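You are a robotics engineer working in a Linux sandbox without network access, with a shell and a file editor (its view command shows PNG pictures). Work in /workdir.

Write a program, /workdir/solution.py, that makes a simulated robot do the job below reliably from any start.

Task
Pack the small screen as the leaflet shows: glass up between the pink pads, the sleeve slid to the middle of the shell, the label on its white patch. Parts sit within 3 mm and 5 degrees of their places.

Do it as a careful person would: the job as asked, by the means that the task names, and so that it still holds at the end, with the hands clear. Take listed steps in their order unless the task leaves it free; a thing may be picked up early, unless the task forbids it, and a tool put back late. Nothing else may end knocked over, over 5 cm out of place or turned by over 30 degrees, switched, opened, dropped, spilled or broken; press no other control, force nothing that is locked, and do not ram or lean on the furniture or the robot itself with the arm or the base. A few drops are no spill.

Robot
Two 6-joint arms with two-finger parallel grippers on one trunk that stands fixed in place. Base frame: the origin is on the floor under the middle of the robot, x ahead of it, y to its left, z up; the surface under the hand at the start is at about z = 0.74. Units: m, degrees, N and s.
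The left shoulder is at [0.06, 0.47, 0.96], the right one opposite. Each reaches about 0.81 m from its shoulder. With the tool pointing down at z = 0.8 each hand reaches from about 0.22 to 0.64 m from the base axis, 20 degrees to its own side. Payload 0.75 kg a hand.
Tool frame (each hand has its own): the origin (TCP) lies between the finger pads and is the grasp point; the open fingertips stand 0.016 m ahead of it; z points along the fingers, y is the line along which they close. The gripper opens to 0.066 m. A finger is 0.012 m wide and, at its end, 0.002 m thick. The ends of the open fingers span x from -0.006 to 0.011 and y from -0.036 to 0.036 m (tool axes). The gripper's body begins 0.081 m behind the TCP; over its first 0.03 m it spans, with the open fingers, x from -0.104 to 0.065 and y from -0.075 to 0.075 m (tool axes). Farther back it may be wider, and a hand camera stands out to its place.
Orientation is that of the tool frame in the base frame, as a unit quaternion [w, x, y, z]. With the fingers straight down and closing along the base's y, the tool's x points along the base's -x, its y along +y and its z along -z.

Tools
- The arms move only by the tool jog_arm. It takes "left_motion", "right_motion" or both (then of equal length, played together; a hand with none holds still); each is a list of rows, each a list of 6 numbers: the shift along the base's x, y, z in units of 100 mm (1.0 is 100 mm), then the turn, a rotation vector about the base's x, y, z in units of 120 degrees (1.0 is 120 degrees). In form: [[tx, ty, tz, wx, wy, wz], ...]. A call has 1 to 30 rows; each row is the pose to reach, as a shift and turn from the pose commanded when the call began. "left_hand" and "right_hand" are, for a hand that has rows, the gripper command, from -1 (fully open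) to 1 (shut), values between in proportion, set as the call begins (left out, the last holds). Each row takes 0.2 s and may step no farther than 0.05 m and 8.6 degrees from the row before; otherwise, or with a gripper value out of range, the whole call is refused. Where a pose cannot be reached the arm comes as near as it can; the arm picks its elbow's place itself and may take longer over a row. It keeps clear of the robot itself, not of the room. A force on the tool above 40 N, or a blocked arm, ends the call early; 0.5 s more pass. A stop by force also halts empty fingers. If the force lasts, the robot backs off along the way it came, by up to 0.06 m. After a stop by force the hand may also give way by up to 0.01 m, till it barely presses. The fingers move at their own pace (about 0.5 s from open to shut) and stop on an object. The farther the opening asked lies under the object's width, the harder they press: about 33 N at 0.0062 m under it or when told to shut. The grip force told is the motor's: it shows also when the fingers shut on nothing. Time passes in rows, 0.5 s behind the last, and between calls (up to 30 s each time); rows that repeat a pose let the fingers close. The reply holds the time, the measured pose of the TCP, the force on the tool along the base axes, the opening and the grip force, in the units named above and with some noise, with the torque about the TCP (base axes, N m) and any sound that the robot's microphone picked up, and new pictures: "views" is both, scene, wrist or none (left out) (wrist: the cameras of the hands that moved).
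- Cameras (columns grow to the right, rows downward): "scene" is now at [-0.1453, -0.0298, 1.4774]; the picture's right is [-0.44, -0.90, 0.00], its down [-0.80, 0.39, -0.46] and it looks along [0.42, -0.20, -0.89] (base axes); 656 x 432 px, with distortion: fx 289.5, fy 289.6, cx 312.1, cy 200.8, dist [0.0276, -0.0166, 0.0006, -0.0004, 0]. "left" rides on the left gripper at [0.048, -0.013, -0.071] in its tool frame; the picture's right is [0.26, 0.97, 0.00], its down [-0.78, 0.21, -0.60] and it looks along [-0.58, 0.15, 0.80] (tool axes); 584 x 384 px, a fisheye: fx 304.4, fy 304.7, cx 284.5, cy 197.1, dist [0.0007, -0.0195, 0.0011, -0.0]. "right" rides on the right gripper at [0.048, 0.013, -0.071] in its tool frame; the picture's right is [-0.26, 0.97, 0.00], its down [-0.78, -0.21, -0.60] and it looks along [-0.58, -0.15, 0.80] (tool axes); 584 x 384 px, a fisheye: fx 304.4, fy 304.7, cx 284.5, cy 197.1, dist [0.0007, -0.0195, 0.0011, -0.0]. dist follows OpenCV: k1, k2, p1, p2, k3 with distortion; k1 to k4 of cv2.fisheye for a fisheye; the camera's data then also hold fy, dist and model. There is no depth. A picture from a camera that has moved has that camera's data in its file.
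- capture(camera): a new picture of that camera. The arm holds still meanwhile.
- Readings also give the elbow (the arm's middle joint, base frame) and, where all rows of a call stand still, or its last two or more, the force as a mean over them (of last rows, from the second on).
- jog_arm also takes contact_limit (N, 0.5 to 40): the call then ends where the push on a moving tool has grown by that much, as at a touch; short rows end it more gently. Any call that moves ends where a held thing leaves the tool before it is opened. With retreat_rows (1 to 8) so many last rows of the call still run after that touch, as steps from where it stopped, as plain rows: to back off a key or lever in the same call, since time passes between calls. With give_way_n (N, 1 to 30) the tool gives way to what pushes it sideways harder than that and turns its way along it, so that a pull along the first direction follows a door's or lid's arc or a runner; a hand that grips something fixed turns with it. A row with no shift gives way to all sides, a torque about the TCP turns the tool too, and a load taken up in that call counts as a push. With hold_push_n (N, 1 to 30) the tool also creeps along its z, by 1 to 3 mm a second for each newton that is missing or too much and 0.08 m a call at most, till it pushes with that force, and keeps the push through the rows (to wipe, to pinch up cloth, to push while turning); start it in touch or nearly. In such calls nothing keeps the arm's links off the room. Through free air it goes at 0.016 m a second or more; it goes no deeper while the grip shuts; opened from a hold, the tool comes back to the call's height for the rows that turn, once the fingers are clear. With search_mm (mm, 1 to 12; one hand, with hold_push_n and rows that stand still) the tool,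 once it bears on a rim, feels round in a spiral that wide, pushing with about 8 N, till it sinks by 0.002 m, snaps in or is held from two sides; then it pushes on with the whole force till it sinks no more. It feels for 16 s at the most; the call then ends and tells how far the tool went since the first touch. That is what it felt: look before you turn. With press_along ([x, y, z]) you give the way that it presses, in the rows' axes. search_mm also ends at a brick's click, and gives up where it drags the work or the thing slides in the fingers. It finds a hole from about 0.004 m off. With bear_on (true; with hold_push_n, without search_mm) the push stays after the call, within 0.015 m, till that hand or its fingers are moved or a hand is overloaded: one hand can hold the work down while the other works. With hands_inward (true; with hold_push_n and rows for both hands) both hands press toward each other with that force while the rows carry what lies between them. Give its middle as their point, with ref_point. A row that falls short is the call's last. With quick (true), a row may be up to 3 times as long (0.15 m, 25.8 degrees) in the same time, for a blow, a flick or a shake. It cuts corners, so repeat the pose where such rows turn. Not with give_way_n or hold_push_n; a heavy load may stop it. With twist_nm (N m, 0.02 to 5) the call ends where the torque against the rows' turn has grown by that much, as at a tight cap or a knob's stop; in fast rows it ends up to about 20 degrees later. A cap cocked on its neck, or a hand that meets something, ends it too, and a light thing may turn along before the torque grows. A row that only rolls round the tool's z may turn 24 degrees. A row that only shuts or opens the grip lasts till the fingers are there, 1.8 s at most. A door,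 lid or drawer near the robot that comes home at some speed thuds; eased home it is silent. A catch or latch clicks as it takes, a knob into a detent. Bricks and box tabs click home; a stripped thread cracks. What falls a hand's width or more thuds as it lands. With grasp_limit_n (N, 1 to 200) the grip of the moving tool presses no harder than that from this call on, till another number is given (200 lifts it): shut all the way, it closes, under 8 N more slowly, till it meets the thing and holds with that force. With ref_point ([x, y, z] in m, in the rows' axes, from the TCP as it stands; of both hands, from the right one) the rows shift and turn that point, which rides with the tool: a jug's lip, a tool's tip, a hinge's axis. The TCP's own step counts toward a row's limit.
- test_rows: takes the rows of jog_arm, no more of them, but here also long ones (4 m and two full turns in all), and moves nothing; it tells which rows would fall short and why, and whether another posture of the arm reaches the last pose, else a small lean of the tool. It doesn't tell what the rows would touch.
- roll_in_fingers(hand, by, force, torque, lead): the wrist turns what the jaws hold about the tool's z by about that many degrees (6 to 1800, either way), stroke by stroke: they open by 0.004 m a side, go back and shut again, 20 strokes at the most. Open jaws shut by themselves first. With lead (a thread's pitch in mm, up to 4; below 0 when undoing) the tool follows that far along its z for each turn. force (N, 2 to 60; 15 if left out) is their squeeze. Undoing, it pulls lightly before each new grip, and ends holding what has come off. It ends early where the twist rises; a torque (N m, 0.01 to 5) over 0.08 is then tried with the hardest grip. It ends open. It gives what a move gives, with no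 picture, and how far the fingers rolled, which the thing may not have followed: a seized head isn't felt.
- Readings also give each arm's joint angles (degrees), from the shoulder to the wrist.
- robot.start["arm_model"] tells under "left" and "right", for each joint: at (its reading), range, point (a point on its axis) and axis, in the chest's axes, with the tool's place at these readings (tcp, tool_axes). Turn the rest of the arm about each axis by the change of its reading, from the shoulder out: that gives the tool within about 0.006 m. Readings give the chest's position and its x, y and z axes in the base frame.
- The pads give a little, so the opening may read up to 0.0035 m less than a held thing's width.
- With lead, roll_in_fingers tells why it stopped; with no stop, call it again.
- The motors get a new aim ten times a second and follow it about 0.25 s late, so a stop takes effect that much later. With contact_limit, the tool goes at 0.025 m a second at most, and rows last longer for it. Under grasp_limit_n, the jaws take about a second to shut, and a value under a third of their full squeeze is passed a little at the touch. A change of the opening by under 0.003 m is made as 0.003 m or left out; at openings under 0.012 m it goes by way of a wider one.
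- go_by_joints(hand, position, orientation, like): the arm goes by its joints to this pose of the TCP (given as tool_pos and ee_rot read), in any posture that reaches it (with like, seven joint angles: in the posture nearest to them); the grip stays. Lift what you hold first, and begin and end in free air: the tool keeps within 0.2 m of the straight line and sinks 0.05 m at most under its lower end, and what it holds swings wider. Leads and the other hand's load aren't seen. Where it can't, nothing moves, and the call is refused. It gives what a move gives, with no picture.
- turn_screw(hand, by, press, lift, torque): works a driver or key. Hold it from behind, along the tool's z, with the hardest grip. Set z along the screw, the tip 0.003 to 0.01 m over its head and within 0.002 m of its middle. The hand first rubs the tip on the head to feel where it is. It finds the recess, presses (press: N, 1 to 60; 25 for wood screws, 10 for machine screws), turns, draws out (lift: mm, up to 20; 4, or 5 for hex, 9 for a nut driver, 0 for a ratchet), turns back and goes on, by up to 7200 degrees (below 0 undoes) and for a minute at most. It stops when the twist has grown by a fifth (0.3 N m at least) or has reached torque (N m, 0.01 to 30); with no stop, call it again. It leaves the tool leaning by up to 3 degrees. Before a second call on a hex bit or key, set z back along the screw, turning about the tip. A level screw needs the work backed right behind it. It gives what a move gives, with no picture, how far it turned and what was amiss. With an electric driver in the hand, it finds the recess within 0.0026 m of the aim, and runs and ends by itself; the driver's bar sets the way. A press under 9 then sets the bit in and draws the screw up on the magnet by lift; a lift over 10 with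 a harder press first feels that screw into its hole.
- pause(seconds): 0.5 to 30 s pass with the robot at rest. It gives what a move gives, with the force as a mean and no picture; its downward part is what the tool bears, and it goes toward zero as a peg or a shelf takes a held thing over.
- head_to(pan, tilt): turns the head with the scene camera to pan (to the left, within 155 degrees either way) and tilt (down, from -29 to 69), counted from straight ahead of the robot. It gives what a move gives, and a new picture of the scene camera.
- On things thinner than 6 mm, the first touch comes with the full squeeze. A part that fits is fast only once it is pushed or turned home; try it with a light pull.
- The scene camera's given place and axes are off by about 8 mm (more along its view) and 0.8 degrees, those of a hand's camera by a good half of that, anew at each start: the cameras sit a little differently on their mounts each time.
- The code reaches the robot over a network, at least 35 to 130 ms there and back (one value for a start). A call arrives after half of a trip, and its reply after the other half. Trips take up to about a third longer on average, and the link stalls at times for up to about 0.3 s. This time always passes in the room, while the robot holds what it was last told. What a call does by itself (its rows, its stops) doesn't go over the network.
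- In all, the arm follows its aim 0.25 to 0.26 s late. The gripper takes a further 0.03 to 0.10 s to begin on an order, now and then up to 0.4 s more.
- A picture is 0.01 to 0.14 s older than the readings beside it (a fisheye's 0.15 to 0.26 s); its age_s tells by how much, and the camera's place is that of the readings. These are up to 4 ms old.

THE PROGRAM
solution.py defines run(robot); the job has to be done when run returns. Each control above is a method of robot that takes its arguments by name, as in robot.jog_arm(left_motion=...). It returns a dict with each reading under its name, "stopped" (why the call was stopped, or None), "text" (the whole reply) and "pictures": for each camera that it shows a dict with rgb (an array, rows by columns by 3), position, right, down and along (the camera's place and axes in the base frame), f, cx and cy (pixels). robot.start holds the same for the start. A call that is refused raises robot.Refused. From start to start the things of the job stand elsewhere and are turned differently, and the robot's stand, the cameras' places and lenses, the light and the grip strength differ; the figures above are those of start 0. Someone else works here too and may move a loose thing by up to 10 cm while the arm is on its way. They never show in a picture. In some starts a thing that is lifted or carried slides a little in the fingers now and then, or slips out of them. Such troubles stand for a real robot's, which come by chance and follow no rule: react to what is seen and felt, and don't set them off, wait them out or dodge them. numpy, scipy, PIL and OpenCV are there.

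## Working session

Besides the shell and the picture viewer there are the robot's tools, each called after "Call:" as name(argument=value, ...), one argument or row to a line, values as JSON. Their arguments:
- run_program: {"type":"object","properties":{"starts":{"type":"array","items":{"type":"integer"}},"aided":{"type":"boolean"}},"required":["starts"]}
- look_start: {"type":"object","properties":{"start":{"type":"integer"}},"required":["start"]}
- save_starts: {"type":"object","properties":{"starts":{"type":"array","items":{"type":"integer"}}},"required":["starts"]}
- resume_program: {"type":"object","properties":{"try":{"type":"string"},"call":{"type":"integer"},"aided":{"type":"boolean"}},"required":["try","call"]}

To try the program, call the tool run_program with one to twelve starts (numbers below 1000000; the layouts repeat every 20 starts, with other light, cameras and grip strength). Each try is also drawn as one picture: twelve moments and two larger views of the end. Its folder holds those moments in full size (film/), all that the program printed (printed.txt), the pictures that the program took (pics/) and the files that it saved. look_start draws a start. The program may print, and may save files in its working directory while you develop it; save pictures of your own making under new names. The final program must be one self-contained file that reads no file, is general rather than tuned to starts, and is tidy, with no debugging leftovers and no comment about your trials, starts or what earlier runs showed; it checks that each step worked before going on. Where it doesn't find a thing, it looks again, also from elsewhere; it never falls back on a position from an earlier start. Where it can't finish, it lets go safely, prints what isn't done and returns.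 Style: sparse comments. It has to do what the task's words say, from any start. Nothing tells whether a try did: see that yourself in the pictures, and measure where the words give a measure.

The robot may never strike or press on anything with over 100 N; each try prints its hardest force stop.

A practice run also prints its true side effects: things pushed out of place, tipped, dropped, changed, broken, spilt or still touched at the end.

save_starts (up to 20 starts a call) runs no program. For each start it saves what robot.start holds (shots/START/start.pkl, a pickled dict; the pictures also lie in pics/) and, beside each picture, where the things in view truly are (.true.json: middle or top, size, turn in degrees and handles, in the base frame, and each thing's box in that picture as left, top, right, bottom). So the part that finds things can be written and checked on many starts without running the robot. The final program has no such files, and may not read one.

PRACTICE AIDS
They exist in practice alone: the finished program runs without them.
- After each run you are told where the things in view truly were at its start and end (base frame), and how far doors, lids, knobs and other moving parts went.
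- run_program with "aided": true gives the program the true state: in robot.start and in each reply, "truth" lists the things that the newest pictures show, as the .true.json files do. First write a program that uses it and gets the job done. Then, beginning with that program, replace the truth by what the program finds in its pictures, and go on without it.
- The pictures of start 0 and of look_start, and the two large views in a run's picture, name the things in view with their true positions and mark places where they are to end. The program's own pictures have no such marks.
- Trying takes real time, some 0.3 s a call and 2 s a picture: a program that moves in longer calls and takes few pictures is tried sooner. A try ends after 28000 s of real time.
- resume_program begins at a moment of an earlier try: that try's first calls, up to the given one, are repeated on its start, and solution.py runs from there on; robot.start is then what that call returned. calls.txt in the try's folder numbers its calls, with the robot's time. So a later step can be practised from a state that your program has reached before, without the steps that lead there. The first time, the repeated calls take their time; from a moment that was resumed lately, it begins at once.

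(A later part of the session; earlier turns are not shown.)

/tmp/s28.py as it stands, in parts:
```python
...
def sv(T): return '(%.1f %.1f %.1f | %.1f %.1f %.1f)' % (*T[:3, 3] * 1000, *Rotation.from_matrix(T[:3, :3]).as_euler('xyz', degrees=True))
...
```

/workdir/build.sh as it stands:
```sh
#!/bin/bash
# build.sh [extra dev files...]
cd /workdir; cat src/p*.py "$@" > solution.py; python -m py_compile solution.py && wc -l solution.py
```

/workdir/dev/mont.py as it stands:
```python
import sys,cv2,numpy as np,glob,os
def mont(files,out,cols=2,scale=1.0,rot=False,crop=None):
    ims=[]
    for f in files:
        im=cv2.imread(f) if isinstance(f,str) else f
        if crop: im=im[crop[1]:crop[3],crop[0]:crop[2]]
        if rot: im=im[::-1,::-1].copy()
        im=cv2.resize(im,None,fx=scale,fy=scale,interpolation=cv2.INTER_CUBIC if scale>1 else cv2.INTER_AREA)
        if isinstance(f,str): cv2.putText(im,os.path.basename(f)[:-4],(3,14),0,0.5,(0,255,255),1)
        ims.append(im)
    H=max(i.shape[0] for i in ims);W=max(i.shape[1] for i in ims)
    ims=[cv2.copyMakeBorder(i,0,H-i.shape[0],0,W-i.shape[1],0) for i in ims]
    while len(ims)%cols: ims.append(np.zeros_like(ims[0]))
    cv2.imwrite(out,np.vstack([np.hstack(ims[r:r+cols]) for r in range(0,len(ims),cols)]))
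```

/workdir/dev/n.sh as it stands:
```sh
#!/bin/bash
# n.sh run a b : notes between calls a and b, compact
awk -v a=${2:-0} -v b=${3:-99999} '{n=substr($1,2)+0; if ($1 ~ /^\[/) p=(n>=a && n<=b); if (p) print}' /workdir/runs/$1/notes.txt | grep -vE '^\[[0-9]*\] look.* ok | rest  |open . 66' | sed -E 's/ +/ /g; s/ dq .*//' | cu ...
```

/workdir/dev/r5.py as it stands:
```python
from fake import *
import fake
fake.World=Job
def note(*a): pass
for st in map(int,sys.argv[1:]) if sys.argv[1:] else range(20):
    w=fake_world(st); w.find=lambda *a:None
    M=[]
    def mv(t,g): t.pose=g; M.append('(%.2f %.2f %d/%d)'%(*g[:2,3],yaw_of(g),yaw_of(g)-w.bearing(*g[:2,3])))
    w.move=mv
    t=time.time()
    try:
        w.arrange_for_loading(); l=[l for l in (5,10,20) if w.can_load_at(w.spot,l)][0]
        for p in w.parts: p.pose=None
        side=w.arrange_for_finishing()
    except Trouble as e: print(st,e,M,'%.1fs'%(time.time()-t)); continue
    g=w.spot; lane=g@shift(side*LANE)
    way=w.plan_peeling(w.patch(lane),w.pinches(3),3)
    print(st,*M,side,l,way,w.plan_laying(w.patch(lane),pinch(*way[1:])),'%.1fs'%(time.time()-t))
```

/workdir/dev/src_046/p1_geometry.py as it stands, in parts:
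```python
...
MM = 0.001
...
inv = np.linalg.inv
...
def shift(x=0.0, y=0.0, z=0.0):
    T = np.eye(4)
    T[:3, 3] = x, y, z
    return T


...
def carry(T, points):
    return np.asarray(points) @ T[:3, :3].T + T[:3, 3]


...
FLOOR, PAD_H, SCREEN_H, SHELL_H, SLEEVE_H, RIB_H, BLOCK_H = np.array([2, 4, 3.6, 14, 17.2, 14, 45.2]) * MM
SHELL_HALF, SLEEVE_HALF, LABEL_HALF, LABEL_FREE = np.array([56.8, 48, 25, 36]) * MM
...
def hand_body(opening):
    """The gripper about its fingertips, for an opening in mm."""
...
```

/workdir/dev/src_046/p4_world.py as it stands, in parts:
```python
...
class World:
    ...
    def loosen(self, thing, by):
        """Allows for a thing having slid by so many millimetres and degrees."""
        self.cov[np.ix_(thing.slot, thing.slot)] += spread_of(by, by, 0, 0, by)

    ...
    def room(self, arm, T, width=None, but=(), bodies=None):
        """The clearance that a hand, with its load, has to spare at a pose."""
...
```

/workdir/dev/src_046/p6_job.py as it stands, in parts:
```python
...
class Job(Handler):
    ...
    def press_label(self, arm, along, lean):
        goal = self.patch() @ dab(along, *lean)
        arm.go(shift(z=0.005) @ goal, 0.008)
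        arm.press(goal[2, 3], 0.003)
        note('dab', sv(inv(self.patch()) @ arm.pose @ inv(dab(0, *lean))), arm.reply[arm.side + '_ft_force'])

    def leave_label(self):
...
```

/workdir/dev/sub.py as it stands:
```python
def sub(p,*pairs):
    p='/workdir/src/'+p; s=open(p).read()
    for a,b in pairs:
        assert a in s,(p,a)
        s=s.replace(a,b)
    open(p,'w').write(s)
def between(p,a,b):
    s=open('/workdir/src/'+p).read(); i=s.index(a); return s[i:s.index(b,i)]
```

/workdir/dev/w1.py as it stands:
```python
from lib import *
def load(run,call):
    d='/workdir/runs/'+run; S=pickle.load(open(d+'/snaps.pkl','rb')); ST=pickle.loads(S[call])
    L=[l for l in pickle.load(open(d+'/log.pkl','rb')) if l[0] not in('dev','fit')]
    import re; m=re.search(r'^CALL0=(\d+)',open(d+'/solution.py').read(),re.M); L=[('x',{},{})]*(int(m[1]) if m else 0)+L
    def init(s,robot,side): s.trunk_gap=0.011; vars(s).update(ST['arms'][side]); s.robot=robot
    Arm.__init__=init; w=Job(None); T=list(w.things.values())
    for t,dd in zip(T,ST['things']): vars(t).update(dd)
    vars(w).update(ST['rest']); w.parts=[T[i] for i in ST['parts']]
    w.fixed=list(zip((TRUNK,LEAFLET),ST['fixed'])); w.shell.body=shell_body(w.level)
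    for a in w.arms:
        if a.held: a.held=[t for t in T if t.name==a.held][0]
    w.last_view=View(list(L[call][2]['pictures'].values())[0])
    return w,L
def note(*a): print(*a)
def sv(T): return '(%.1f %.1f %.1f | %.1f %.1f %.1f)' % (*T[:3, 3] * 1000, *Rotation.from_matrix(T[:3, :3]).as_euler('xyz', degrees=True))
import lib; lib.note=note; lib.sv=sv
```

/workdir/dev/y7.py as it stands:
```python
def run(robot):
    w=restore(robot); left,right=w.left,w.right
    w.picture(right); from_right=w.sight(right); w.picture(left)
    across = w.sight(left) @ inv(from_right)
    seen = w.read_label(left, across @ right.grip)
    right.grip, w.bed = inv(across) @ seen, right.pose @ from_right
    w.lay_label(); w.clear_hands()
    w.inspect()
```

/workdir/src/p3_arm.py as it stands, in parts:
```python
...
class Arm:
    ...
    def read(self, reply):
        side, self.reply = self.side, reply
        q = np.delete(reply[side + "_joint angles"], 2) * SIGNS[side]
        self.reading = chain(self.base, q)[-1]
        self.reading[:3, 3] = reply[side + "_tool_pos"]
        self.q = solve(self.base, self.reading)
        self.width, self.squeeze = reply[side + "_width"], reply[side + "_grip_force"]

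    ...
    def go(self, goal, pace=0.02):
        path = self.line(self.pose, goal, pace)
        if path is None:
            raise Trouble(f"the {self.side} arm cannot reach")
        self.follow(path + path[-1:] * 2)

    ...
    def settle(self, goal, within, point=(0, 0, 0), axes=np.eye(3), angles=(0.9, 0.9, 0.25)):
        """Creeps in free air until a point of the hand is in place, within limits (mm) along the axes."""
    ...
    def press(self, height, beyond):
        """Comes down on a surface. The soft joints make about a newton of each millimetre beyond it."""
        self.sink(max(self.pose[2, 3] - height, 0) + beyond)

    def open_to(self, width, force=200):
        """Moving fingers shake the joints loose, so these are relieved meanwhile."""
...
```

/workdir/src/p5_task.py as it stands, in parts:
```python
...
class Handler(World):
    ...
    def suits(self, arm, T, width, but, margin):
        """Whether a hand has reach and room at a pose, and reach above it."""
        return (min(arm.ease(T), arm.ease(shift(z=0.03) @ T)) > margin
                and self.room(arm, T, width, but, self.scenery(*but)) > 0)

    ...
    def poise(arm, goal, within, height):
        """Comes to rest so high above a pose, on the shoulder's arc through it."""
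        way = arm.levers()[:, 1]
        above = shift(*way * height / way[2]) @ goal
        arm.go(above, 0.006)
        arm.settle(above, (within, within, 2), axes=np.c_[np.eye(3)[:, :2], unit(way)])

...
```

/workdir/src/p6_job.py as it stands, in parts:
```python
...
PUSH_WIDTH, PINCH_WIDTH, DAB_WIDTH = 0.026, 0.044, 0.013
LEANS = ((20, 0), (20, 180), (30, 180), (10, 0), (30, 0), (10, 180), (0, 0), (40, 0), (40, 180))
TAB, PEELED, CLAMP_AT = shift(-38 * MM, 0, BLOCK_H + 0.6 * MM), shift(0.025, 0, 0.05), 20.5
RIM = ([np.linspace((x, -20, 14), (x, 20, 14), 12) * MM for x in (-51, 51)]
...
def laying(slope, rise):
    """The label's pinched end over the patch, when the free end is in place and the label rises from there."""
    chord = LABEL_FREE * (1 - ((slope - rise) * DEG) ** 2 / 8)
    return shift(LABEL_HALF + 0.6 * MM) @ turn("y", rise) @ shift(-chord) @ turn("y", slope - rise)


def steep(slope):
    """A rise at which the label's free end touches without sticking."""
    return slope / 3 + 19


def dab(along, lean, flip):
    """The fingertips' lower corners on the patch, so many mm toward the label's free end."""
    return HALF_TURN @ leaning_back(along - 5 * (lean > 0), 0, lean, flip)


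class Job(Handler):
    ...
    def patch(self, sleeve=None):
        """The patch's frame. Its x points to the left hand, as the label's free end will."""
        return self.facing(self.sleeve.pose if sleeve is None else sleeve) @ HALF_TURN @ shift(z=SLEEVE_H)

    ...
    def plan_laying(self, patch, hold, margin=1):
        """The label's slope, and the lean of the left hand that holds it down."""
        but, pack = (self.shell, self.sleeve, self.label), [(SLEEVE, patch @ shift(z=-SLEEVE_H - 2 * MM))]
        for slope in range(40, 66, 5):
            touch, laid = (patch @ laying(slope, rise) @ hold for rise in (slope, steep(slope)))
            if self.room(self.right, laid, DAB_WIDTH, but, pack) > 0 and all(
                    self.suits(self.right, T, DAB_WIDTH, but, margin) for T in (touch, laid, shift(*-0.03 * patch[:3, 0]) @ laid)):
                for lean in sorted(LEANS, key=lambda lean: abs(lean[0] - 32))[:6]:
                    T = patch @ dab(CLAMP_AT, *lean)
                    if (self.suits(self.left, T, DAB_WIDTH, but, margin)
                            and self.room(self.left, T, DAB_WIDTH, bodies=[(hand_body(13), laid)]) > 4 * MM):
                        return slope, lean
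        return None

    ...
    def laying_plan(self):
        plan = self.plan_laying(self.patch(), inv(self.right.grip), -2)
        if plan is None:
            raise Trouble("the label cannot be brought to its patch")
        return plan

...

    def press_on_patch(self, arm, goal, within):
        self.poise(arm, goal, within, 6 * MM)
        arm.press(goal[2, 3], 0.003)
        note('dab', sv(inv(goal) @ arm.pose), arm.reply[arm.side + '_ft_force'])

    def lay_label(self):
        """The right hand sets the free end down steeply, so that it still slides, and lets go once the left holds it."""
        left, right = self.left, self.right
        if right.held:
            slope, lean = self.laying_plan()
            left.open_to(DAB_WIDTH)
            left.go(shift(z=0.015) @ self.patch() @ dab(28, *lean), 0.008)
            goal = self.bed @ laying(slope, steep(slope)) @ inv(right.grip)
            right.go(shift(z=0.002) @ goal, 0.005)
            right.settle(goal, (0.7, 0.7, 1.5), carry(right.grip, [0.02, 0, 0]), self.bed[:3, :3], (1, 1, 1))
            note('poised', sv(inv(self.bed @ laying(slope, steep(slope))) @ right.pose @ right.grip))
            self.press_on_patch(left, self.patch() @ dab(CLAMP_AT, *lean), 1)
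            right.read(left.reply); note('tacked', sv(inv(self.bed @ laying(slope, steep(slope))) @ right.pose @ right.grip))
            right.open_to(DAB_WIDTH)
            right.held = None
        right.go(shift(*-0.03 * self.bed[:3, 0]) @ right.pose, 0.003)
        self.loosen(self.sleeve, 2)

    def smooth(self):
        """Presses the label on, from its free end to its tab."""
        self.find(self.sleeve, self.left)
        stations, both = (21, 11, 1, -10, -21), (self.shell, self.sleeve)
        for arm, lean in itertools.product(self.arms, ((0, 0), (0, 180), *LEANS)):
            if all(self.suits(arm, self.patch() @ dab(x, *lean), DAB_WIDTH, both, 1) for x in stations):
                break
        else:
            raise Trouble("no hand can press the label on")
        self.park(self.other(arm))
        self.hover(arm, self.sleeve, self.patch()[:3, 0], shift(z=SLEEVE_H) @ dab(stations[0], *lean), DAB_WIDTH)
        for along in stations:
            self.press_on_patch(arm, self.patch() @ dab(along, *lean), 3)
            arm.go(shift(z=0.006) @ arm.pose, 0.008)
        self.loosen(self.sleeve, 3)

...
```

```bash
cd /workdir/dev; cat > t1.py <<'EOF'
from w1 import *
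for run,c in(('043_start51',642),('043_start40',364),('043_start42',389)):
    w,L=load(run,c); patch=w.patch(); hold=inv(w.right.grip); but=(w.shell,w.sleeve,w.label)
    for rise in(11,25,steep(40)):
        laid=patch@laying(40,rise)@hold
        print(run,rise,[(lean,w.suits(w.left,patch@dab(20.5,*lean),DAB_WIDTH,but,-2),round(w.room(w.left,patch@dab(20.5,*lean),DAB_WIDTH,bodies=[(hand_body(13),laid)])*1000,1)) for lean in sorted(LEANS, key=lambda lean: abs(lean[0] - 32))[:6]])
EOF
python t1.py; cat lib.py | head
```

```text
043_start51 11 [((30, 180), np.False_, np.float64(7.9)), ((30, 0), np.True_, np.float64(9.3)), ((40, 0), np.False_, np.float64(4.5)), ((40, 180), np.False_, np.float64(4.1)), ((20, 0), np.True_, np.float64(-10.4)), ((20, 180), np.False_, np.float64(7.8))]
043_start51 25 [((30, 180), np.False_, np.float64(7.9)), ((30, 0), np.True_, np.float64(5.4)), ((40, 0), np.False_, np.float64(4.5)), ((40, 180), np.False_, np.float64(4.1)), ((20, 0), np.True_, np.float64(-17.0)), ((20, 180), np.False_, np.float64(9.4))]
043_start51 32.333333333333336 [((30, 180), np.False_, np.float64(7.9)), ((30, 0), np.True_, np.float64(1.0)), ((40, 0), np.False_, np.float64(4.5)), ((40, 180), np.False_, np.float64(4.1)), ((20, 0), np.True_, np.float64(-18.5)), ((20, 180), np.False_, np.float64(9.3))]
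043_start40 11 [((30, 180), np.False_, np.float64(11.2)), ((30, 0), np.True_, np.float64(10.7)), ((40, 0), np.False_, np.float64(12.2)), ((40, 180), np.False_, np.float64(12.5)), ((20, 0), np.True_, np.float64(-9.4)), ((20, 180), np.False_, np.float64(5.9))]
043_start40 25 [((30, 180), np.False_, np.float64(12.4)), ((30, 0), np.True_, np.float64(5.3)), ((40, 0), np.False_, np.float64(14.6)), ((40, 180), np.False_, np.float64(15.4)), ((20, 0), np.True_, np.float64(-15.1)), ((20, 180), np.False_, np.float64(9.0))]
043_start40 32.333333333333336 [((30, 180), np.False_, np.float64(10.2)), ((30, 0), np.True_, np.float64(0.8)), ((40, 0), np.False_, np.float64(10.8)), ((40, 180), np.False_, np.float64(12.5)), ((20, 0), np.True_, np.float64(-17.2)), ((20, 180), np.False_, np.float64(8.9))]
043_start42 11 [((30, 180), np.False_, np.float64(12.7)), ((30, 0), np.True_, np.float64(12.0)), ((40, 0), np.False_, np.float64(12.7)), ((40, 180), np.False_, np.float64(13.2)), ((20, 0), np.True_, np.float64(-9.5)), ((20, 180), np.False_, np.float64(7.5))]
043_start42 25 [((30, 180), np.False_, np.float64(12.9)), ((30, 0), np.True_, np.float64(5.3)), ((40, 0), np.False_, np.float64(15.2)), ((40, 180), np.False_, np.float64(15.9)), ((20, 0), np.True_, np.float64(-16.0)), ((20, 180), np.False_, np.float64(9.5))]
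043_start42 32.333333333333336 [((30, 180), np.False_, np.float64(11.8)), ((30, 0), np.True_, np.float64(0.8)), ((40, 0), np.False_, np.float64(12.0)), ((40, 180), np.False_, np.float64(14.1)), ((20, 0), np.True_, np.float64(-17.3)), ((20, 180), np.False_, np.float64(9.2))]
import glob,pickle,json,sys,time
for _f in sorted(glob.glob('/workdir/src/p*.py')): exec(compile(open(_f).read(),_f,'exec'))
from mont import mont
np.set_printoptions(precision=2,suppress=True,linewidth=170)
def truth(st):
    T={}
    for c in ['scene','left','right']:
        for t in json.load(open(f'/workdir/shots/{st}/pics/000_{c}.true.json'))['things']: T[(t['name'],tuple(t['centre']))]=t
    return list(T.values())
def draw(v,f,scale=2,half=110):
```

```bash
cd /workdir; cat > dev/e1.py <<'EOF'
exec(open('/workdir/dev/sub.py').read())
f='p6_job.py'
sub(f,('sorted(LEANS, key=lambda lean: abs(lean[0] - 32))[:6]','itertools.product((35, 30, 40, 25, 20), (0, 180))'),
('bodies=[(hand_body(13), laid)]) > 4 * MM','bodies=[(hand_body(13), laid)]) > (margin - 6) * MM / 2'))
EOF
python dev/e1.py; cd dev; python res.py 043_start51 642 y7.py; (timeout 3000 python r5.py > r5.txt 2>&1 &)
```

```text
1849 solution.py
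```

Call:
resume_program(
  try="043_start51",
  call=642,
)

```text
start 51: the program ran to its end; ended at 969 s after 26 calls; force stops 0; side effects: none; picture: runs/052_start51/film.png
truly, at the start (base frame, m): moulded screen shell middle [0.34, -0.211, 0.747], turned -145.0 degrees; foam pad middle [0.323, 0.018, 0.756], turned -14.0 degrees; small phone screen middle [0.347, 0.11, 0.756], turned -14.0 degrees; foam pad middle [0.37, 0.202, 0.756], turned -14.0 degrees; card sleeve middle [0.48, -0.356, 0.749], turned 124.0 degrees; sleeve label middle [0.331, -0.468, 0.785], turned -11.0 degrees; label block middle [0.357, -0.473, 0.762], turned -101.0 degrees; ribbed pad rest middle [0.347, 0.11, 0.747], turned -104.0 degrees; sleeve leaflet middle [0.586, -0.07, 0.873], turned -89.0 degrees
truly, at the end (base frame, m): moulded screen shell middle [0.281, -0.123, 0.748], turned 109.0 degrees; small phone screen middle [0.281, -0.124, 0.749], turned 110.0 degrees; foam pad middle [0.281, -0.124, 0.752], turned 110.0 degrees; card sleeve middle [0.282, -0.125, 0.749], turned -71.0 degrees; sleeve label middle [0.279, -0.126, 0.757], turned 107.0 degrees; label block middle [0.358, -0.473, 0.762], turned -101.0 degrees; ribbed pad rest middle [0.347, 0.11, 0.747], turned -104.0 degrees; sleeve leaflet middle [0.586, -0.07, 0.873], turned -89.0 degrees
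label (-0.4 2.3 0.0 | 0.0 0.0 -2.0)
```

```bash
cd /workdir/dev; ./n.sh 052_start51 640 700 | cut -c1-150 | grep -E "PIC|dab|read|settle|poised|tacked"; python res.py 043_start40 364 y7.py
```

```text
[646] read 0.90 (0.0 0.0 -0.0 | -0.0 0.0 -0.0)
[652] settle r 3 off (0.4 -0.2 0.5 | 0.1 0.1 0.8)
[652] poised (0.6 0.2 -0.2 | 0.7 -0.2 0.1)
[655] settle l 2 off (0.3 -0.4 0.8 | -0.0 -0.2 -0.1)
[656] dab (-4.3 0.4 -0.9 | -0.2 -0.5 -0.0) [-0.6, 1.1, 2.4]
[656] tacked (1.3 1.3 -0.4 | 0.7 -0.1 0.2)
[668] read 0.92 (-0.4 2.7 0.0 | 0.0 0.0 -2.0)
1849 solution.py
```

Call:
resume_program(
  try="043_start40",
  call=364,
)

```text
start 40: the program ran to its end; ended at 578 s after 21 calls; force stops 0; side effects: none; picture: runs/053_start40/film.png
truly, at the start (base frame, m): moulded screen shell middle [0.388, -0.142, 0.747], turned -178.0 degrees; foam pad middle [0.439, 0.03, 0.756], turned 17.0 degrees; small phone screen middle [0.41, 0.121, 0.756], turned 17.0 degrees; foam pad middle [0.382, 0.211, 0.756], turned 17.0 degrees; card sleeve middle [0.432, -0.275, 0.749], turned -21.0 degrees; sleeve label middle [0.295, -0.397, 0.785], turned 20.0 degrees; ribbed pad rest middle [0.41, 0.121, 0.747], turned -73.0 degrees; label block middle [0.32, -0.388, 0.762], turned -70.0 degrees; sleeve leaflet middle [0.68, -0.005, 0.873], turned -80.0 degrees
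truly, at the end (base frame, m): moulded screen shell middle [0.353, -0.086, 0.748], turned 116.0 degrees; small phone screen middle [0.354, -0.087, 0.749], turned -64.0 degrees; foam pad middle [0.354, -0.087, 0.752], turned -64.0 degrees; card sleeve middle [0.353, -0.086, 0.749], turned 116.0 degrees; sleeve label middle [0.353, -0.087, 0.757], turned 115.0 degrees; ribbed pad rest middle [0.41, 0.121, 0.747], turned -73.0 degrees; label block middle [0.32, -0.388, 0.762], turned -70.0 degrees; sleeve leaflet middle [0.68, -0.005, 0.873], turned -80.0 degrees
label (-1.5 -0.3 0.0 | -0.0 0.0 -1.0)
```

```bash
cd /workdir/dev; ./n.sh 053_start40 340 700 | cut -c1-150 | grep -E "PIC|dab|read|settle|poised|tacked"; cat r5.txt
```

```text
[368] read 0.89 (-0.5 0.1 -0.0 | 0.0 0.0 1.0)
[372] settle r 1 off (0.3 0.9 -0.5 | 0.2 0.3 0.3)
[372] poised (-0.6 0.1 0.8 | 0.3 0.3 0.3)
[374] settle l 1 off (-1.0 -0.2 -0.5 | 0.0 -0.1 0.2)
[375] dab (-2.4 -0.3 -1.1 | 0.0 0.3 -0.0) [-1.6, 2.0, 3.8]
[375] tacked (-0.5 -0.5 0.7 | 0.2 0.2 0.1)
[385] read 0.92 (-1.5 -0.1 -0.0 | -0.0 0.0 -1.0)
0 (0.30 0.01 -62/0) 1 5 (50, -35, 90) (40, (35, 0)) 0.5s
1 (0.26 -0.03 -88/-20) 1 5 (50, 0, -90) (55, (35, 180)) 1.1s
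2 (0.30 0.01 -62/0) 1 5 (35, -20, 90) (40, (35, 0)) 0.8s
3 (0.30 0.01 -62/0) 1 5 (35, 20, 90) (40, (35, 0)) 0.6s
4 (0.30 0.03 -61/0) 1 5 (60, 0, -90) (40, (35, 0)) 0.5s
5 (0.30 0.01 -62/0) 1 5 (35, 20, -90) (40, (35, 0)) 0.8s
6 (0.28 -0.07 -77/-10) 1 5 (65, -20, 90) (40, (35, 0)) 0.6s
7 (0.28 0.03 -73/-10) 1 5 (35, -20, 90) (40, (35, 0)) 0.8s
8 (0.28 0.01 -74/-10) 1 5 (45, 0, -90) (40, (35, 0)) 0.9s
9 (0.30 0.01 -72/-10) 1 5 (50, 0, 90) (45, (35, 0)) 1.1s
10 (0.30 -0.03 -64/0) 1 5 (35, 0, 90) (40, (35, 0)) 0.5s
11 (0.26 -0.11 -80/-10) (0.32 -0.23 -69/0) -1 10 (50, 20, 90) (40, (30, 0)) 6.8s
12 (0.30 -0.03 -64/0) 1 5 (35, 0, 90) (40, (35, 0)) 0.4s
13 (0.30 -0.03 -64/0) 1 5 (40, 0, -90) (40, (35, 0)) 0.6s
14 (0.40 0.01 -63/-10) 1 5 (45, 0, -90) (50, (35, 180)) 0.7s
15 (0.28 -0.07 -77/-10) 1 5 (40, 20, 90) (40, (35, 0)) 0.7s
16 (0.26 0.01 -86/-20) 1 5 (35, 0, -90) (55, (35, 180)) 0.7s
17 (0.30 0.01 -62/0) 1 5 (45, 20, 90) (40, (35, 0)) 0.6s
18 (0.30 0.01 -62/0) 1 5 (35, -20, 90) (45, (35, 0)) 0.6s
19 (0.26 0.01 -86/-20) 1 5 (40, -20, 90) (40, (35, 0)) 0.7s
```

```bash
cd /workdir/dev; python lg2.py 052_start51 652 660 left 2>&1 | cut -c1-160;  python lg2.py 052_start51 651 660 right 2>&1 | cut -c1-160; python lg2.py 053_start40 372 377 left 2>&1 | cut -c1-160; ls ../runs/052_start51/film
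```

```text
q [-68.34  42.71  84.45  -6.22  16.24   2.16] fr [  0.28   0.74   0.47   0.11   0.26   0.22]
652 dq [  0.00   0.00   0.00   0.00   0.00   0.00] dcmd [  0.00   0.00   0.00] lead [  0.03   0.86   0.57   0.79  -0.61  -0.79]
653 dq [ -0.18   2.43  -2.81   0.94  -0.72  -1.10] dcmd [ -0.49   2.52  -3.87] lead [ -0.28   0.97  -0.49   0.11   0.12  -0.16]
654 dq [ -0.09   0.38  -0.02   0.23   0.14  -0.23] dcmd [ -0.02   0.13   1.17] lead [ -0.20   0.72   0.70  -0.13  -0.02   0.07]
655 dq [  0.02  -0.01   0.09  -0.14   0.32   0.06] dcmd [  0.45  -1.44   0.27] lead [  0.23  -0.71   0.88   0.02  -0.35   0.01]
656 dq [ -0.01   0.34  -0.07   0.73  -0.58  -0.64] dcmd [ -0.23   2.00  -0.88] lead [  0.01   0.94   0.07  -0.72   0.33   0.65]
657 dq [  0.00   0.05   0.02  -0.09   0.03  -0.01] dcmd [  0.00   0.00   0.00] lead [  0.01   0.90   0.04  -0.62   0.30   0.65]
658 dq [ -0.00   0.02   0.18  -0.06  -0.30   0.06] dcmd [  0.00   0.00   0.00] lead [  0.01   0.88  -0.14  -0.57   0.60   0.60]
659 dq [  0.04  -3.52  -0.17  -0.12   3.89   0.54] dcmd [  0.00  -5.11   0.43] lead [ -0.02  -0.72   0.49  -0.44   0.05   0.05]
660 dq [  0.00  -0.02   0.03  -0.23   0.18   0.24] dcmd [  0.02   0.72  -0.49] lead [ -0.00   0.02  -0.03  -0.02  -0.14  -0.19]
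q [ 41.48  27.64 137.85 124.30  43.63 -91.69] fr [  0.28   0.52   0.30   0.12   0.28   0.22]
651 dq [  0.00   0.00   0.00   0.00   0.00   0.00] dcmd [  0.00   0.00   0.00] lead [ -0.65   0.50   0.24  -0.42  -0.12   0.15]
652 dq [  0.10   0.13  -0.01  -0.10  -0.11   0.17] dcmd [  0.89   0.06   0.05] lead [  0.14   0.43   0.29  -0.15  -0.01  -0.02]
653 dq [  0.03  -0.00   0.02  -0.05  -0.05   0.10] dcmd [  0.00   0.00   0.00] lead [  0.11   0.43   0.27  -0.10   0.04  -0.12]
654 dq [  0.01   0.02   0.01   0.04   0.01  -0.04] dcmd [  0.00   0.00   0.00] lead [  0.10   0.41   0.26  -0.15   0.03  -0.08]
655 dq [  0.02   0.00  -0.01  -0.10   0.01   0.02] dcmd [  0.00   0.00   0.00] lead [  0.08   0.41   0.27  -0.05   0.01  -0.11]
656 dq [  0.06   0.03   0.05   0.14   0.03  -0.11] dcmd [  0.00   0.00   0.00] lead [  0.02   0.38   0.21  -0.18  -0.02   0.00]
657 dq [ -0.00   0.03   0.01  -0.07   0.02   0.35] dcmd [ -0.02  -0.38  -0.21] lead [  0.00  -0.03  -0.02  -0.12  -0.04  -0.35]
658 dq [ -5.75  -0.63   1.71  -5.96   1.85   0.06] dcmd [ -6.54  -0.83   2.19] lead [ -0.79  -0.28   0.43  -0.03   0.39  -0.56]
659 dq [  0.01  -0.05   0.09   0.16  -0.00  -0.07] dcmd [  0.00   0.00   0.00] lead [ -0.80  -0.23   0.34  -0.19   0.39  -0.49]
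660 dq [ -0.07   0.00  -0.02  -0.17   0.06   0.15] dcmd [  0.00   0.00   0.00] lead [ -0.74  -0.24   0.36  -0.02   0.33  -0.64]
q [-60.85  41.93  86.59  -5.83  15.97   3.59] fr [  0.28   0.73   0.47   0.11   0.26   0.22]
372 dq [  0.00   0.00   0.00   0.00   0.00   0.00] dcmd [  0.00   0.00   0.00] lead [  0.32   0.90   0.29  -0.92   0.11   0.70]
373 dq [  0.02   2.49  -3.10  -0.41   0.90   0.23] dcmd [ -0.01   2.50  -3.83] lead [  0.28   0.93  -0.43  -0.35   0.16   0.28]
374 dq [  0.02   0.21  -0.13  -0.23   0.01   0.24] dcmd [  0.00   0.18   0.00] lead [  0.26   0.89  -0.31  -0.02   0.14   0.01]
375 dq [  0.01   0.51  -0.10  -0.11  -0.00  -0.08] dcmd [ -0.26   0.94   0.31] lead [ -0.01   1.32   0.09   0.10   0.15   0.09]
376 dq [  0.00   0.10  -0.03  -0.06   0.13  -0.04] dcmd [  0.00   0.00   0.00] lead [ -0.01   1.22   0.12   0.15   0.01   0.13]
377 dq [ -0.00   0.05  -0.10  -0.01   0.05   0.01] dcmd [  0.00   0.00   0.00] lead [ -0.01   1.18   0.22   0.17  -0.04   0.12]
00_929s.png
01_929s.png
02_929s.png
03_929s.png
04_929s.png
05_929s.png
06_969s.png
07_969s.png
08_969s.png
09_969s.png
10_969s.png
11_969s.png
```

```bash
cd /workdir; cat > dev/e1.py <<'EOF'
exec(open('/workdir/dev/sub.py').read())
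f='p6_job.py'
sub(f,('shift(0.025, 0, 0.05), 20.5','shift(0.025, 0, 0.05), 15'),('return slope / 3 + 19','return slope / 3 + 17'),
('shift(LABEL_HALF + 0.6 * MM)','shift(LABEL_HALF + 2 * MM)'),
("note('dab', sv(inv(goal) @ arm.pose)","note('dab', (inv(self.patch()) @ (arm.pose - goal))[:3, 3] * 1000"))
EOF
python dev/e1.py; cd dev; cat >> y7.py <<'EOF'
_run0=run
def run(robot):
    global print
    p=print
    try: _run0(robot)
    except Trouble as e: print(e)
    print(*[l[l.index(']')+1:].strip() for l in open('notes.txt') if any(k in l for k in('poised','tacked','dab'))],sep='; ')
EOF
python res.py 043_start40 364 y7.py
```

```text
1856 solution.py
```

Call:
resume_program(
  try="043_start40",
  call=364,
)

```text
start 40: the program ran to its end; ended at 580 s after 22 calls; force stops 0; side effects: none; picture: runs/054_start40/film.png
truly, at the start (base frame, m): moulded screen shell middle [0.388, -0.142, 0.747], turned -178.0 degrees; foam pad middle [0.439, 0.03, 0.756], turned 17.0 degrees; small phone screen middle [0.41, 0.121, 0.756], turned 17.0 degrees; foam pad middle [0.382, 0.211, 0.756], turned 17.0 degrees; card sleeve middle [0.432, -0.275, 0.749], turned -21.0 degrees; sleeve label middle [0.295, -0.397, 0.785], turned 20.0 degrees; ribbed pad rest middle [0.41, 0.121, 0.747], turned -73.0 degrees; label block middle [0.32, -0.388, 0.762], turned -70.0 degrees; sleeve leaflet middle [0.68, -0.005, 0.873], turned -80.0 degrees
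truly, at the end (base frame, m): moulded screen shell middle [0.354, -0.091, 0.748], turned 116.0 degrees; foam pad middle [0.354, -0.09, 0.752], turned -64.0 degrees; card sleeve middle [0.354, -0.089, 0.749], turned 116.0 degrees; sleeve label middle [0.354, -0.091, 0.757], turned 115.0 degrees; ribbed pad rest middle [0.41, 0.121, 0.747], turned -73.0 degrees; label block middle [0.32, -0.388, 0.762], turned -70.0 degrees; sleeve leaflet middle [0.68, -0.005, 0.873], turned -80.0 degrees
label (-1.5 0.2 -0.0 | 0.0 0.0 -1.0)
poised (-0.4 0.4 0.6 | 0.3 0.2 0.1); dab [-2.05 -1.24  2.07] [-1.1, 3.7, 5.0]; tacked (-0.1 0.1 -0.2 | 0.3 0.2 0.2)
```

```bash
cd /workdir/dev; python res.py 043_start51 642 y7.py
```

```text
1856 solution.py
```

Call:
resume_program(
  try="043_start51",
  call=642,
)

```text
start 51: the program ran to its end; ended at 975 s after 32 calls; force stops 0; side effects: none; picture: runs/055_start51/film.png
truly, at the start (base frame, m): moulded screen shell middle [0.34, -0.211, 0.747], turned -145.0 degrees; foam pad middle [0.323, 0.018, 0.756], turned -14.0 degrees; small phone screen middle [0.347, 0.11, 0.756], turned -14.0 degrees; foam pad middle [0.37, 0.202, 0.756], turned -14.0 degrees; card sleeve middle [0.48, -0.356, 0.749], turned 124.0 degrees; sleeve label middle [0.331, -0.468, 0.785], turned -11.0 degrees; label block middle [0.357, -0.473, 0.762], turned -101.0 degrees; ribbed pad rest middle [0.347, 0.11, 0.747], turned -104.0 degrees; sleeve leaflet middle [0.586, -0.07, 0.873], turned -89.0 degrees
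truly, at the end (base frame, m): moulded screen shell middle [0.281, -0.124, 0.748], turned 109.0 degrees; small phone screen middle [0.282, -0.124, 0.749], turned 110.0 degrees; foam pad middle [0.281, -0.124, 0.752], turned 110.0 degrees; card sleeve middle [0.282, -0.125, 0.749], turned -71.0 degrees; sleeve label middle [0.283, -0.125, 0.757], turned 109.0 degrees; label block middle [0.358, -0.473, 0.762], turned -101.0 degrees; ribbed pad rest middle [0.347, 0.11, 0.747], turned -104.0 degrees; sleeve leaflet middle [0.586, -0.07, 0.873], turned -89.0 degrees
label (-0.0 -1.3 -0.0 | 0.0 0.0 -1.0)
poised (0.5 -0.6 -0.1 | 0.7 -0.0 0.1); dab [-1.61  0.9   2.47] [-1.9, 4.2, 2.5]; tacked (-0.1 -1.9 -0.0 | 0.6 -0.1 -0.2)
```

```bash
cd /workdir/dev; ./n.sh 055_start51 640 700 | cut -c1-150 | grep -E "PIC|dab|read|settle|poised|tacked"; python lg2.py 055_start51 649 664 right 2>&1 | cut -c1-160
```

```text
[646] read 0.90 (0.0 0.0 0.0 | 0.0 0.0 -0.0)
[651] settle r 2 off (-0.4 -0.1 0.6 | 0.3 0.1 0.7)
[651] poised (0.5 -0.6 -0.1 | 0.7 -0.0 0.1)
[661] settle l 9 off (-0.2 -0.1 0.7 | 0.1 -0.0 0.1)
[662] dab [-1.61 0.9 2.47] [-1.9, 4.2, 2.5]
[662] tacked (-0.1 -1.9 -0.0 | 0.6 -0.1 -0.2)
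[674] read 0.91 (-0.0 -1.2 -0.0 | 0.0 0.0 -1.0)
q [ 41.91  27.61 137.76 124.50  43.63 -91.96] fr [  0.28   0.52   0.30   0.13   0.28   0.22]
649 dq [  0.00   0.00   0.00   0.00   0.00   0.00] dcmd [  0.00   0.00   0.00] lead [ -0.50   0.38   0.32  -0.25   0.10  -0.32]
650 dq [ -0.25   0.32  -0.00  -0.72   0.07   0.21] dcmd [ -0.19   0.27  -0.00] lead [ -0.44   0.33   0.32   0.48   0.04  -0.46]
651 dq [  0.07   0.03  -0.18   0.53  -0.39   0.22] dcmd [ -0.14   0.11  -0.65] lead [ -0.65   0.41  -0.15  -0.27   0.43  -0.47]
652 dq [ -0.01   0.02  -0.00   0.09   0.07  -0.24] dcmd [  0.00   0.00   0.00] lead [ -0.63   0.39  -0.14  -0.36   0.36  -0.24]
653 dq [ -0.01   0.00  -0.02  -0.03  -0.00   0.02] dcmd [  0.00   0.00   0.00] lead [ -0.62   0.39  -0.13  -0.34   0.36  -0.25]
654 dq [  0.00  -0.01  -0.03  -0.03  -0.02   0.05] dcmd [  0.00   0.00   0.00] lead [ -0.62   0.40  -0.10  -0.30   0.38  -0.30]
655 dq [ -0.01   0.00  -0.02  -0.03  -0.00   0.02] dcmd [  0.00   0.00   0.00] lead [ -0.61   0.40  -0.09  -0.28   0.39  -0.32]
656 dq [ -0.07  -0.01  -0.04  -0.13  -0.01   0.08] dcmd [  0.00   0.00   0.00] lead [ -0.54   0.41  -0.04  -0.15   0.40  -0.39]
657 dq [  0.01   0.00   0.02   0.14   0.01  -0.04] dcmd [  0.00   0.00   0.00] lead [ -0.55   0.40  -0.06  -0.29   0.39  -0.36]
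658 dq [  0.03  -0.01   0.03   0.16  -0.02  -0.05] dcmd [  0.00   0.00   0.00] lead [ -0.58   0.41  -0.09  -0.45   0.41  -0.31]
659 dq [  0.00   0.00   0.00   0.00   0.00   0.00] dcmd [  0.00   0.00   0.00] lead [ -0.58   0.41  -0.09  -0.45   0.41  -0.31]
660 dq [ -0.01   0.00  -0.02  -0.03  -0.00   0.02] dcmd [  0.00   0.00   0.00] lead [ -0.56   0.41  -0.07  -0.42   0.41  -0.33]
661 dq [  0.00   0.00   0.00   0.00   0.00   0.00] dcmd [  0.00   0.00   0.00] lead [ -0.56   0.41  -0.07  -0.42   0.41  -0.33]
662 dq [  0.00   0.02   0.01   0.11   0.07  -0.15] dcmd [  0.00   0.00   0.00] lead [ -0.57   0.39  -0.08  -0.54   0.34  -0.17]
663 dq [  0.00  -0.00  -0.04  -0.13  -0.02   0.04] dcmd [  0.57  -0.39   0.08] lead [ -0.00   0.00   0.04  -0.12   0.27  -0.22]
664 dq [ -5.62  -0.67   1.95  -5.34   1.90  -0.37] dcmd [ -6.49  -0.91   2.14] lead [ -0.87  -0.29   0.19  -0.62   0.35  -0.10]
```

```bash
cd /workdir; cat > dev/e1.py <<'EOF'
exec(open('/workdir/dev/sub.py').read())
f='p6_job.py'
sub(f,('shift(LABEL_HALF + 2 * MM)','shift(LABEL_HALF + DRAWN_BACK)'),
('TAB, PEELED, CLAMP_AT = shift(-38 * MM, 0, BLOCK_H + 0.6 * MM), shift(0.025, 0, 0.05), 15','''TAB, PEELED = shift(-38 * MM, 0, BLOCK_H + 0.6 * MM), shift(0.025, 0, 0.05)
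# Pressing the label down so many mm from the patch's middle draws its free end back a little.
CLAMP_AT, DRAWN_BACK = 15, 2.6 * MM'''),
(between(f,'    def press_on_patch','    def smooth'),'''    def lay_label(self):
        """The right hand sets the free end down steeply, so that it still slides, and lets go once the left holds it."""
        left, right = self.left, self.right
        if right.held:
            slope, lean = self.laying_plan()
            goal, clamp = self.bed @ laying(slope, steep(slope)) @ inv(right.grip), self.patch() @ dab(CLAMP_AT, *lean)
            left.open_to(DAB_WIDTH)
            right.go(shift(z=0.001) @ goal, 0.005)
            self.poise(left, clamp, 1, 8 * MM)
            right.read(left.reply)
            right.settle(goal, (0.7, 0.7, 1.5), carry(right.grip, [0.02, 0, 0]), self.bed[:3, :3], (1, 1, 1))
            note('poised', sv(inv(self.bed @ laying(slope, steep(slope))) @ right.pose @ right.grip))
            left.press(clamp[2, 3], 0.002)
            note('dab', (inv(self.patch()) @ (left.pose - clamp))[:3, 3] * 1000, left.reply['left_ft_force'])
            right.read(left.reply); note('tacked', sv(inv(self.bed @ laying(slope, steep(slope))) @ right.pose @ right.grip))
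            right.open_to(DAB_WIDTH)
            right.held = None
        right.go(shift(*-0.03 * self.bed[:3, 0]) @ right.pose, 0.003)
        self.loosen(self.sleeve, 2)

'''),
('''            self.press_on_patch(arm, self.patch() @ dab(along, *lean), 3)
''','''            goal = self.patch() @ dab(along, *lean)
            self.poise(arm, goal, 3, 5 * MM)
            arm.press(goal[2, 3], 0.003)
            note('smooth', (inv(self.patch()) @ (arm.pose - goal))[:3, 3] * 1000, arm.reply[arm.side + '_ft_force'])
'''))
EOF
python dev/e1.py; ./build.sh dev/hook.py
```

```text
1829 solution.py
```

Call:
run_program(
  starts=[47,48,49,50,52,53,54,55],
)

```text
start 47: the program ran to its end; ended at 940 s after 567 calls; force stops 0; side effects: none; picture: runs/056_start47/film.png
truly, at the start (base frame, m): moulded screen shell middle [0.358, 0.054, 0.747], turned 158.0 degrees; foam pad middle [0.374, 0.223, 0.756], turned -4.0 degrees; small phone screen middle [0.381, 0.318, 0.756], turned -4.0 degrees; foam pad middle [0.388, 0.412, 0.756], turned -4.0 degrees; card sleeve middle [0.335, -0.092, 0.749], turned 146.0 degrees; sleeve label middle [0.463, -0.233, 0.785], turned 38.0 degrees; ribbed pad rest middle [0.381, 0.318, 0.747], turned -94.0 degrees; sleeve leaflet middle [0.593, 0.11, 0.873], turned -95.0 degrees; label block middle [0.484, -0.216, 0.762], turned -52.0 degrees
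truly, at the end (base frame, m): moulded screen shell middle [0.333, -0.063, 0.748], turned -71.0 degrees; foam pad middle [0.333, -0.063, 0.752], turned 109.0 degrees; card sleeve middle [0.334, -0.065, 0.749], turned -71.0 degrees; sleeve label middle [0.333, -0.066, 0.757], turned 109.0 degrees; ribbed pad rest middle [0.381, 0.318, 0.747], turned -94.0 degrees; label block middle [0.484, -0.216, 0.762], turned -52.0 degrees
label (-1.0 1.0 0.0 | -0.0 0.0 0.0)

start 48: the program ran to its end; ended at 794 s after 486 calls; force stops 0; side effects: none; picture: runs/056_start48/film.png
truly, at the start (base frame, m): moulded screen shell middle [0.25, 0.096, 0.747], turned -78.0 degrees; foam pad middle [0.32, 0.265, 0.756], turned 27.0 degrees; small phone screen middle [0.277, 0.35, 0.756], turned 27.0 degrees; foam pad middle [0.234, 0.434, 0.756], turned 27.0 degrees; card sleeve middle [0.352, -0.092, 0.749], turned 32.0 degrees; sleeve label middle [0.446, -0.285, 0.785], turned 5.0 degrees; ribbed pad rest middle [0.277, 0.35, 0.747], turned -63.0 degrees; sleeve leaflet middle [0.596, 0.151, 0.873], turned -89.0 degrees; label block middle [0.473, -0.283, 0.762], turned -85.0 degrees
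truly, at the end (base frame, m): moulded screen shell middle [0.368, -0.042, 0.748], turned -78.0 degrees; foam pad middle [0.367, -0.042, 0.752], turned -78.0 degrees; card sleeve middle [0.368, -0.044, 0.749], turned -79.0 degrees; sleeve label middle [0.368, -0.045, 0.757], turned 101.0 degrees; ribbed pad rest middle [0.277, 0.35, 0.747], turned -63.0 degrees; label block middle [0.474, -0.282, 0.762], turned -85.0 degrees; sealed ampelvo carton middle [0.717, 0.535, 0.791], turned -93.0 degrees; sleeve leaflet middle [0.596, 0.151, 0.873], turned -89.0 degrees
TROUBLE the shell is not where it was
TROUBLE the screen is not where it was
label (-1.5 0.2 0.0 | 0.0 0.0 -1.0)

start 49: the program ran to its end; ended at 297 s after 181 calls; force stops 0; side effects: none; picture: runs/056_start49/film.png
truly, at the start (base frame, m): moulded screen shell middle [0.453, -0.025, 0.747], turned -167.0 degrees; foam pad middle [0.508, 0.13, 0.756], turned -50.0 degrees; small phone screen middle [0.581, 0.192, 0.756], turned -50.0 degrees; foam pad middle [0.653, 0.253, 0.756], turned -50.0 degrees; card sleeve middle [0.325, -0.16, 0.749], turned -142.0 degrees; sleeve label middle [0.339, -0.321, 0.785], turned -11.0 degrees; label block middle [0.365, -0.327, 0.762], turned -101.0 degrees; sleeve leaflet middle [0.64, -0.161, 0.873], turned -140.0 degrees; ribbed pad rest middle [0.581, 0.192, 0.747], turned -140.0 degrees
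truly, at the end (base frame, m): moulded screen shell middle [0.301, -0.009, 0.747], turned 107.0 degrees; foam pad middle [0.328, 0.014, 0.755], turned 153.0 degrees; small phone screen middle [0.581, 0.192, 0.756], turned -50.0 degrees; foam pad middle [0.653, 0.253, 0.756], turned -50.0 degrees; card sleeve middle [0.325, -0.16, 0.749], turned -142.0 degrees; sleeve label middle [0.339, -0.321, 0.785], turned -11.0 degrees; label block middle [0.365, -0.327, 0.762], turned -101.0 degrees; ribbed pad rest middle [0.581, 0.192, 0.747], turned -140.0 degrees
TROUBLE the shell is not where it was
TROUBLE the shell is nowhere to be seen
Stopped: unsupported operand type(s) for -: 'float' and 'NoneType'. Not done: laying the first pad in, laying the screen in, laying the second pad in, sliding the sleeve on, bringing the label to its patch, laying the label down, pressing the label on, checking the sleeve, checking the label.

start 50: the program ran to its end; ended at 1508 s after 902 calls; force stops 0; side effects: pack sleeve on the floor; pack label on the floor; picture: runs/056_start50/film.png
truly, at the start (base frame, m): moulded screen shell middle [0.477, -0.067, 0.747], turned -166.0 degrees; foam pad middle [0.339, 0.114, 0.756], turned 3.0 degrees; small phone screen middle [0.334, 0.209, 0.756], turned 3.0 degrees; foam pad middle [0.329, 0.304, 0.756], turned 3.0 degrees; card sleeve middle [0.346, -0.222, 0.749], turned 70.0 degrees; sleeve label middle [0.412, -0.363, 0.785], turned -25.0 degrees; ribbed pad rest middle [0.334, 0.209, 0.747], turned -87.0 degrees; label block middle [0.436, -0.375, 0.762], turned -115.0 degrees; sleeve leaflet middle [0.715, 0.007, 0.873], turned -77.0 degrees
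truly, at the end (base frame, m): moulded screen shell middle [0.344, -0.386, 0.747], turned -130.0 degrees; small phone screen middle [0.345, -0.386, 0.748], turned 50.0 degrees; foam pad middle [0.345, -0.386, 0.751], turned 50.0 degrees; card sleeve middle [-0.019, -0.284, 0.03], turned -168.0 degrees; label block middle [0.436, -0.375, 0.762], turned -115.0 degrees; ribbed pad rest middle [0.334, 0.209, 0.747], turned -87.0 degrees
TROUBLE the sleeve is not where it was
TROUBLE the sleeve is nowhere to be seen
TROUBLE the sleeve is nowhere to be seen
TROUBLE the sleeve is nowhere to be seen
TROUBLE the sleeve is nowhere to be seen
TROUBLE the sleeve is nowhere to be seen
TROUBLE the sleeve is nowhere to be seen
TROUBLE the sleeve is nowhere to be seen
TROUBLE the sleeve is nowhere to be seen
TROUBLE the sleeve is nowhere to be seen
TROUBLE the sleeve is nowhere to be seen
Stopped: the sleeve is nowhere to be seen. Not done: pressing the label on, checking the sleeve, checking the label.

start 52: the program ran to its end; ended at 508 s after 298 calls; force stops 0; side effects: none; picture: runs/056_start52/film.png
truly, at the start (base frame, m): moulded screen shell middle [0.382, -0.034, 0.747], turned 167.0 degrees; foam pad middle [0.336, 0.126, 0.756], turned 3.0 degrees; small phone screen middle [0.33, 0.221, 0.756], turned 3.0 degrees; foam pad middle [0.325, 0.316, 0.756], turned 3.0 degrees; card sleeve middle [0.43, -0.217, 0.749], turned -169.0 degrees; sleeve label middle [0.53, -0.309, 0.785], turned -34.0 degrees; ribbed pad rest middle [0.33, 0.221, 0.747], turned -87.0 degrees; label block middle [0.552, -0.324, 0.762], turned -124.0 degrees; sleeve leaflet middle [0.631, 0.078, 0.873], turned -70.0 degrees
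truly, at the end (base frame, m): moulded screen shell middle [0.299, -0.03, 0.747], turned -65.0 degrees; foam pad middle [0.299, -0.029, 0.744], turned -65.0 degrees; small phone screen middle [0.263, -0.045, 0.751], turned -65.0 degrees; foam pad middle [0.325, 0.316, 0.756], turned 3.0 degrees; card sleeve middle [0.43, -0.217, 0.749], turned -169.0 degrees; sleeve label middle [0.53, -0.309, 0.785], turned -34.0 degrees; ribbed pad rest middle [0.33, 0.221, 0.747], turned -87.0 degrees; label block middle [0.552, -0.324, 0.762], turned -124.0 degrees
TROUBLE the left arm was stopped: stopped in row 3 (left hand): the held thing left the tool; the commanded pose is now the measured one
TROUBLE no hand can bring the screen to the shell
TROUBLE no hand can bring the screen to the shell
TROUBLE no hand can bring the screen to the shell
TROUBLE no hand can bring the screen to the shell
TROUBLE no hand can bring the screen to the shell
TROUBLE no hand can bring the screen to the shell
TROUBLE no hand can bring the screen to the shell
TROUBLE no hand can bring the screen to the shell
TROUBLE no hand can bring the screen to the shell
Stopped: no hand can bring the screen to the shell. Not done: laying the screen in, laying the second pad in, sliding the sleeve on, bringing the label to its patch, laying the label down, pressing the label on, checking the sleeve, checking the label.

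start 53: the program ran to its end; ended at 745 s after 489 calls; force stops 0; side effects: none; picture: runs/056_start53/film.png
truly, at the start (base frame, m): moulded screen shell middle [0.377, -0.078, 0.747], turned 12.0 degrees; foam pad middle [0.314, 0.119, 0.756], turned 14.0 degrees; small phone screen middle [0.291, 0.211, 0.756], turned 14.0 degrees; foam pad middle [0.268, 0.304, 0.756], turned 14.0 degrees; card sleeve middle [0.341, -0.24, 0.749], turned -62.0 degrees; sleeve label middle [0.347, -0.413, 0.785], turned -18.0 degrees; label block middle [0.373, -0.421, 0.762], turned -108.0 degrees; ribbed pad rest middle [0.291, 0.211, 0.747], turned -76.0 degrees; sleeve leaflet middle [0.63, -0.057, 0.873], turned -105.0 degrees
truly, at the end (base frame, m): moulded screen shell middle [0.369, -0.129, 0.748], turned -61.0 degrees; foam pad middle [0.369, -0.13, 0.752], turned -61.0 degrees; card sleeve middle [0.369, -0.129, 0.749], turned 119.0 degrees; sleeve label middle [0.369, -0.13, 0.757], turned 119.0 degrees; label block middle [0.373, -0.421, 0.762], turned -108.0 degrees; ribbed pad rest middle [0.291, 0.211, 0.747], turned -76.0 degrees; sealed ampelvo carton middle [0.717, 0.435, 0.791], turned -93.0 degrees; sealed ampelvo carton middle [0.723, 0.57, 0.791], turned -88.0 degrees
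label (-1.0 0.0 -0.0 | 0.0 0.0 0.0)

start 54: the program ran to its end; ended at 1000 s after 629 calls; force stops 0; side effects: none; picture: runs/056_start54/film.png
truly, at the start (base frame, m): moulded screen shell middle [0.365, 0.033, 0.747], turned 177.0 degrees; foam pad middle [0.337, 0.16, 0.756], turned 6.0 degrees; small phone screen middle [0.328, 0.255, 0.756], turned 6.0 degrees; foam pad middle [0.318, 0.349, 0.756], turned 6.0 degrees; card sleeve middle [0.315, -0.069, 0.749], turned 16.0 degrees; sleeve label middle [0.495, -0.255, 0.785], turned 8.0 degrees; ribbed pad rest middle [0.328, 0.255, 0.747], turned -84.0 degrees; sleeve leaflet middle [0.6, 0.032, 0.873], turned -79.0 degrees; label block middle [0.522, -0.251, 0.762], turned -82.0 degrees
truly, at the end (base frame, m): moulded screen shell middle [0.45, -0.111, 0.748], turned -65.0 degrees; foam pad middle [0.449, -0.111, 0.752], turned -65.0 degrees; card sleeve middle [0.451, -0.112, 0.749], turned -65.0 degrees; sleeve label middle [0.452, -0.114, 0.757], turned 114.0 degrees; ribbed pad rest middle [0.328, 0.255, 0.747], turned -84.0 degrees; label block middle [0.523, -0.251, 0.762], turned -82.0 degrees; sealed ampelvo carton middle [0.717, 0.535, 0.791], turned -93.0 degrees
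TROUBLE the shell is not where it was
TROUBLE the left arm was stopped: stopped in row 20 (left hand): the held thing left the tool; the commanded pose is now the measured one
label (-2.0 0.0 0.0 | 0.0 0.0 0.0)

start 55: the program ran to its end; ended at 904 s after 590 calls; force stops 0; side effects: none; picture: runs/056_start55/film.png
truly, at the start (base frame, m): moulded screen shell middle [0.336, -0.073, 0.747], turned 44.0 degrees; foam pad middle [0.309, 0.073, 0.756], turned 3.0 degrees; small phone screen middle [0.304, 0.168, 0.756], turned 3.0 degrees; foam pad middle [0.298, 0.263, 0.756], turned 3.0 degrees; card sleeve middle [0.323, -0.203, 0.749], turned 16.0 degrees; sleeve label middle [0.458, -0.396, 0.785], turned 8.0 degrees; label block middle [0.485, -0.392, 0.762], turned -82.0 degrees; ribbed pad rest middle [0.304, 0.168, 0.747], turned -87.0 degrees; sleeve leaflet middle [0.628, -0.097, 0.873], turned -80.0 degrees
truly, at the end (base frame, m): moulded screen shell middle [0.315, -0.479, 0.748], turned -69.0 degrees; card sleeve middle [0.315, -0.478, 0.749], turned -69.0 degrees; sleeve label middle [0.323, -0.508, 0.757], turned 110.0 degrees; label block middle [0.485, -0.392, 0.762], turned -82.0 degrees; ribbed pad rest middle [0.304, 0.168, 0.747], turned -87.0 degrees
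TROUBLE the shell is nowhere to be seen
Stopped: 'NoneType' object is not subscriptable. Not done: checking the sleeve, checking the label.
```

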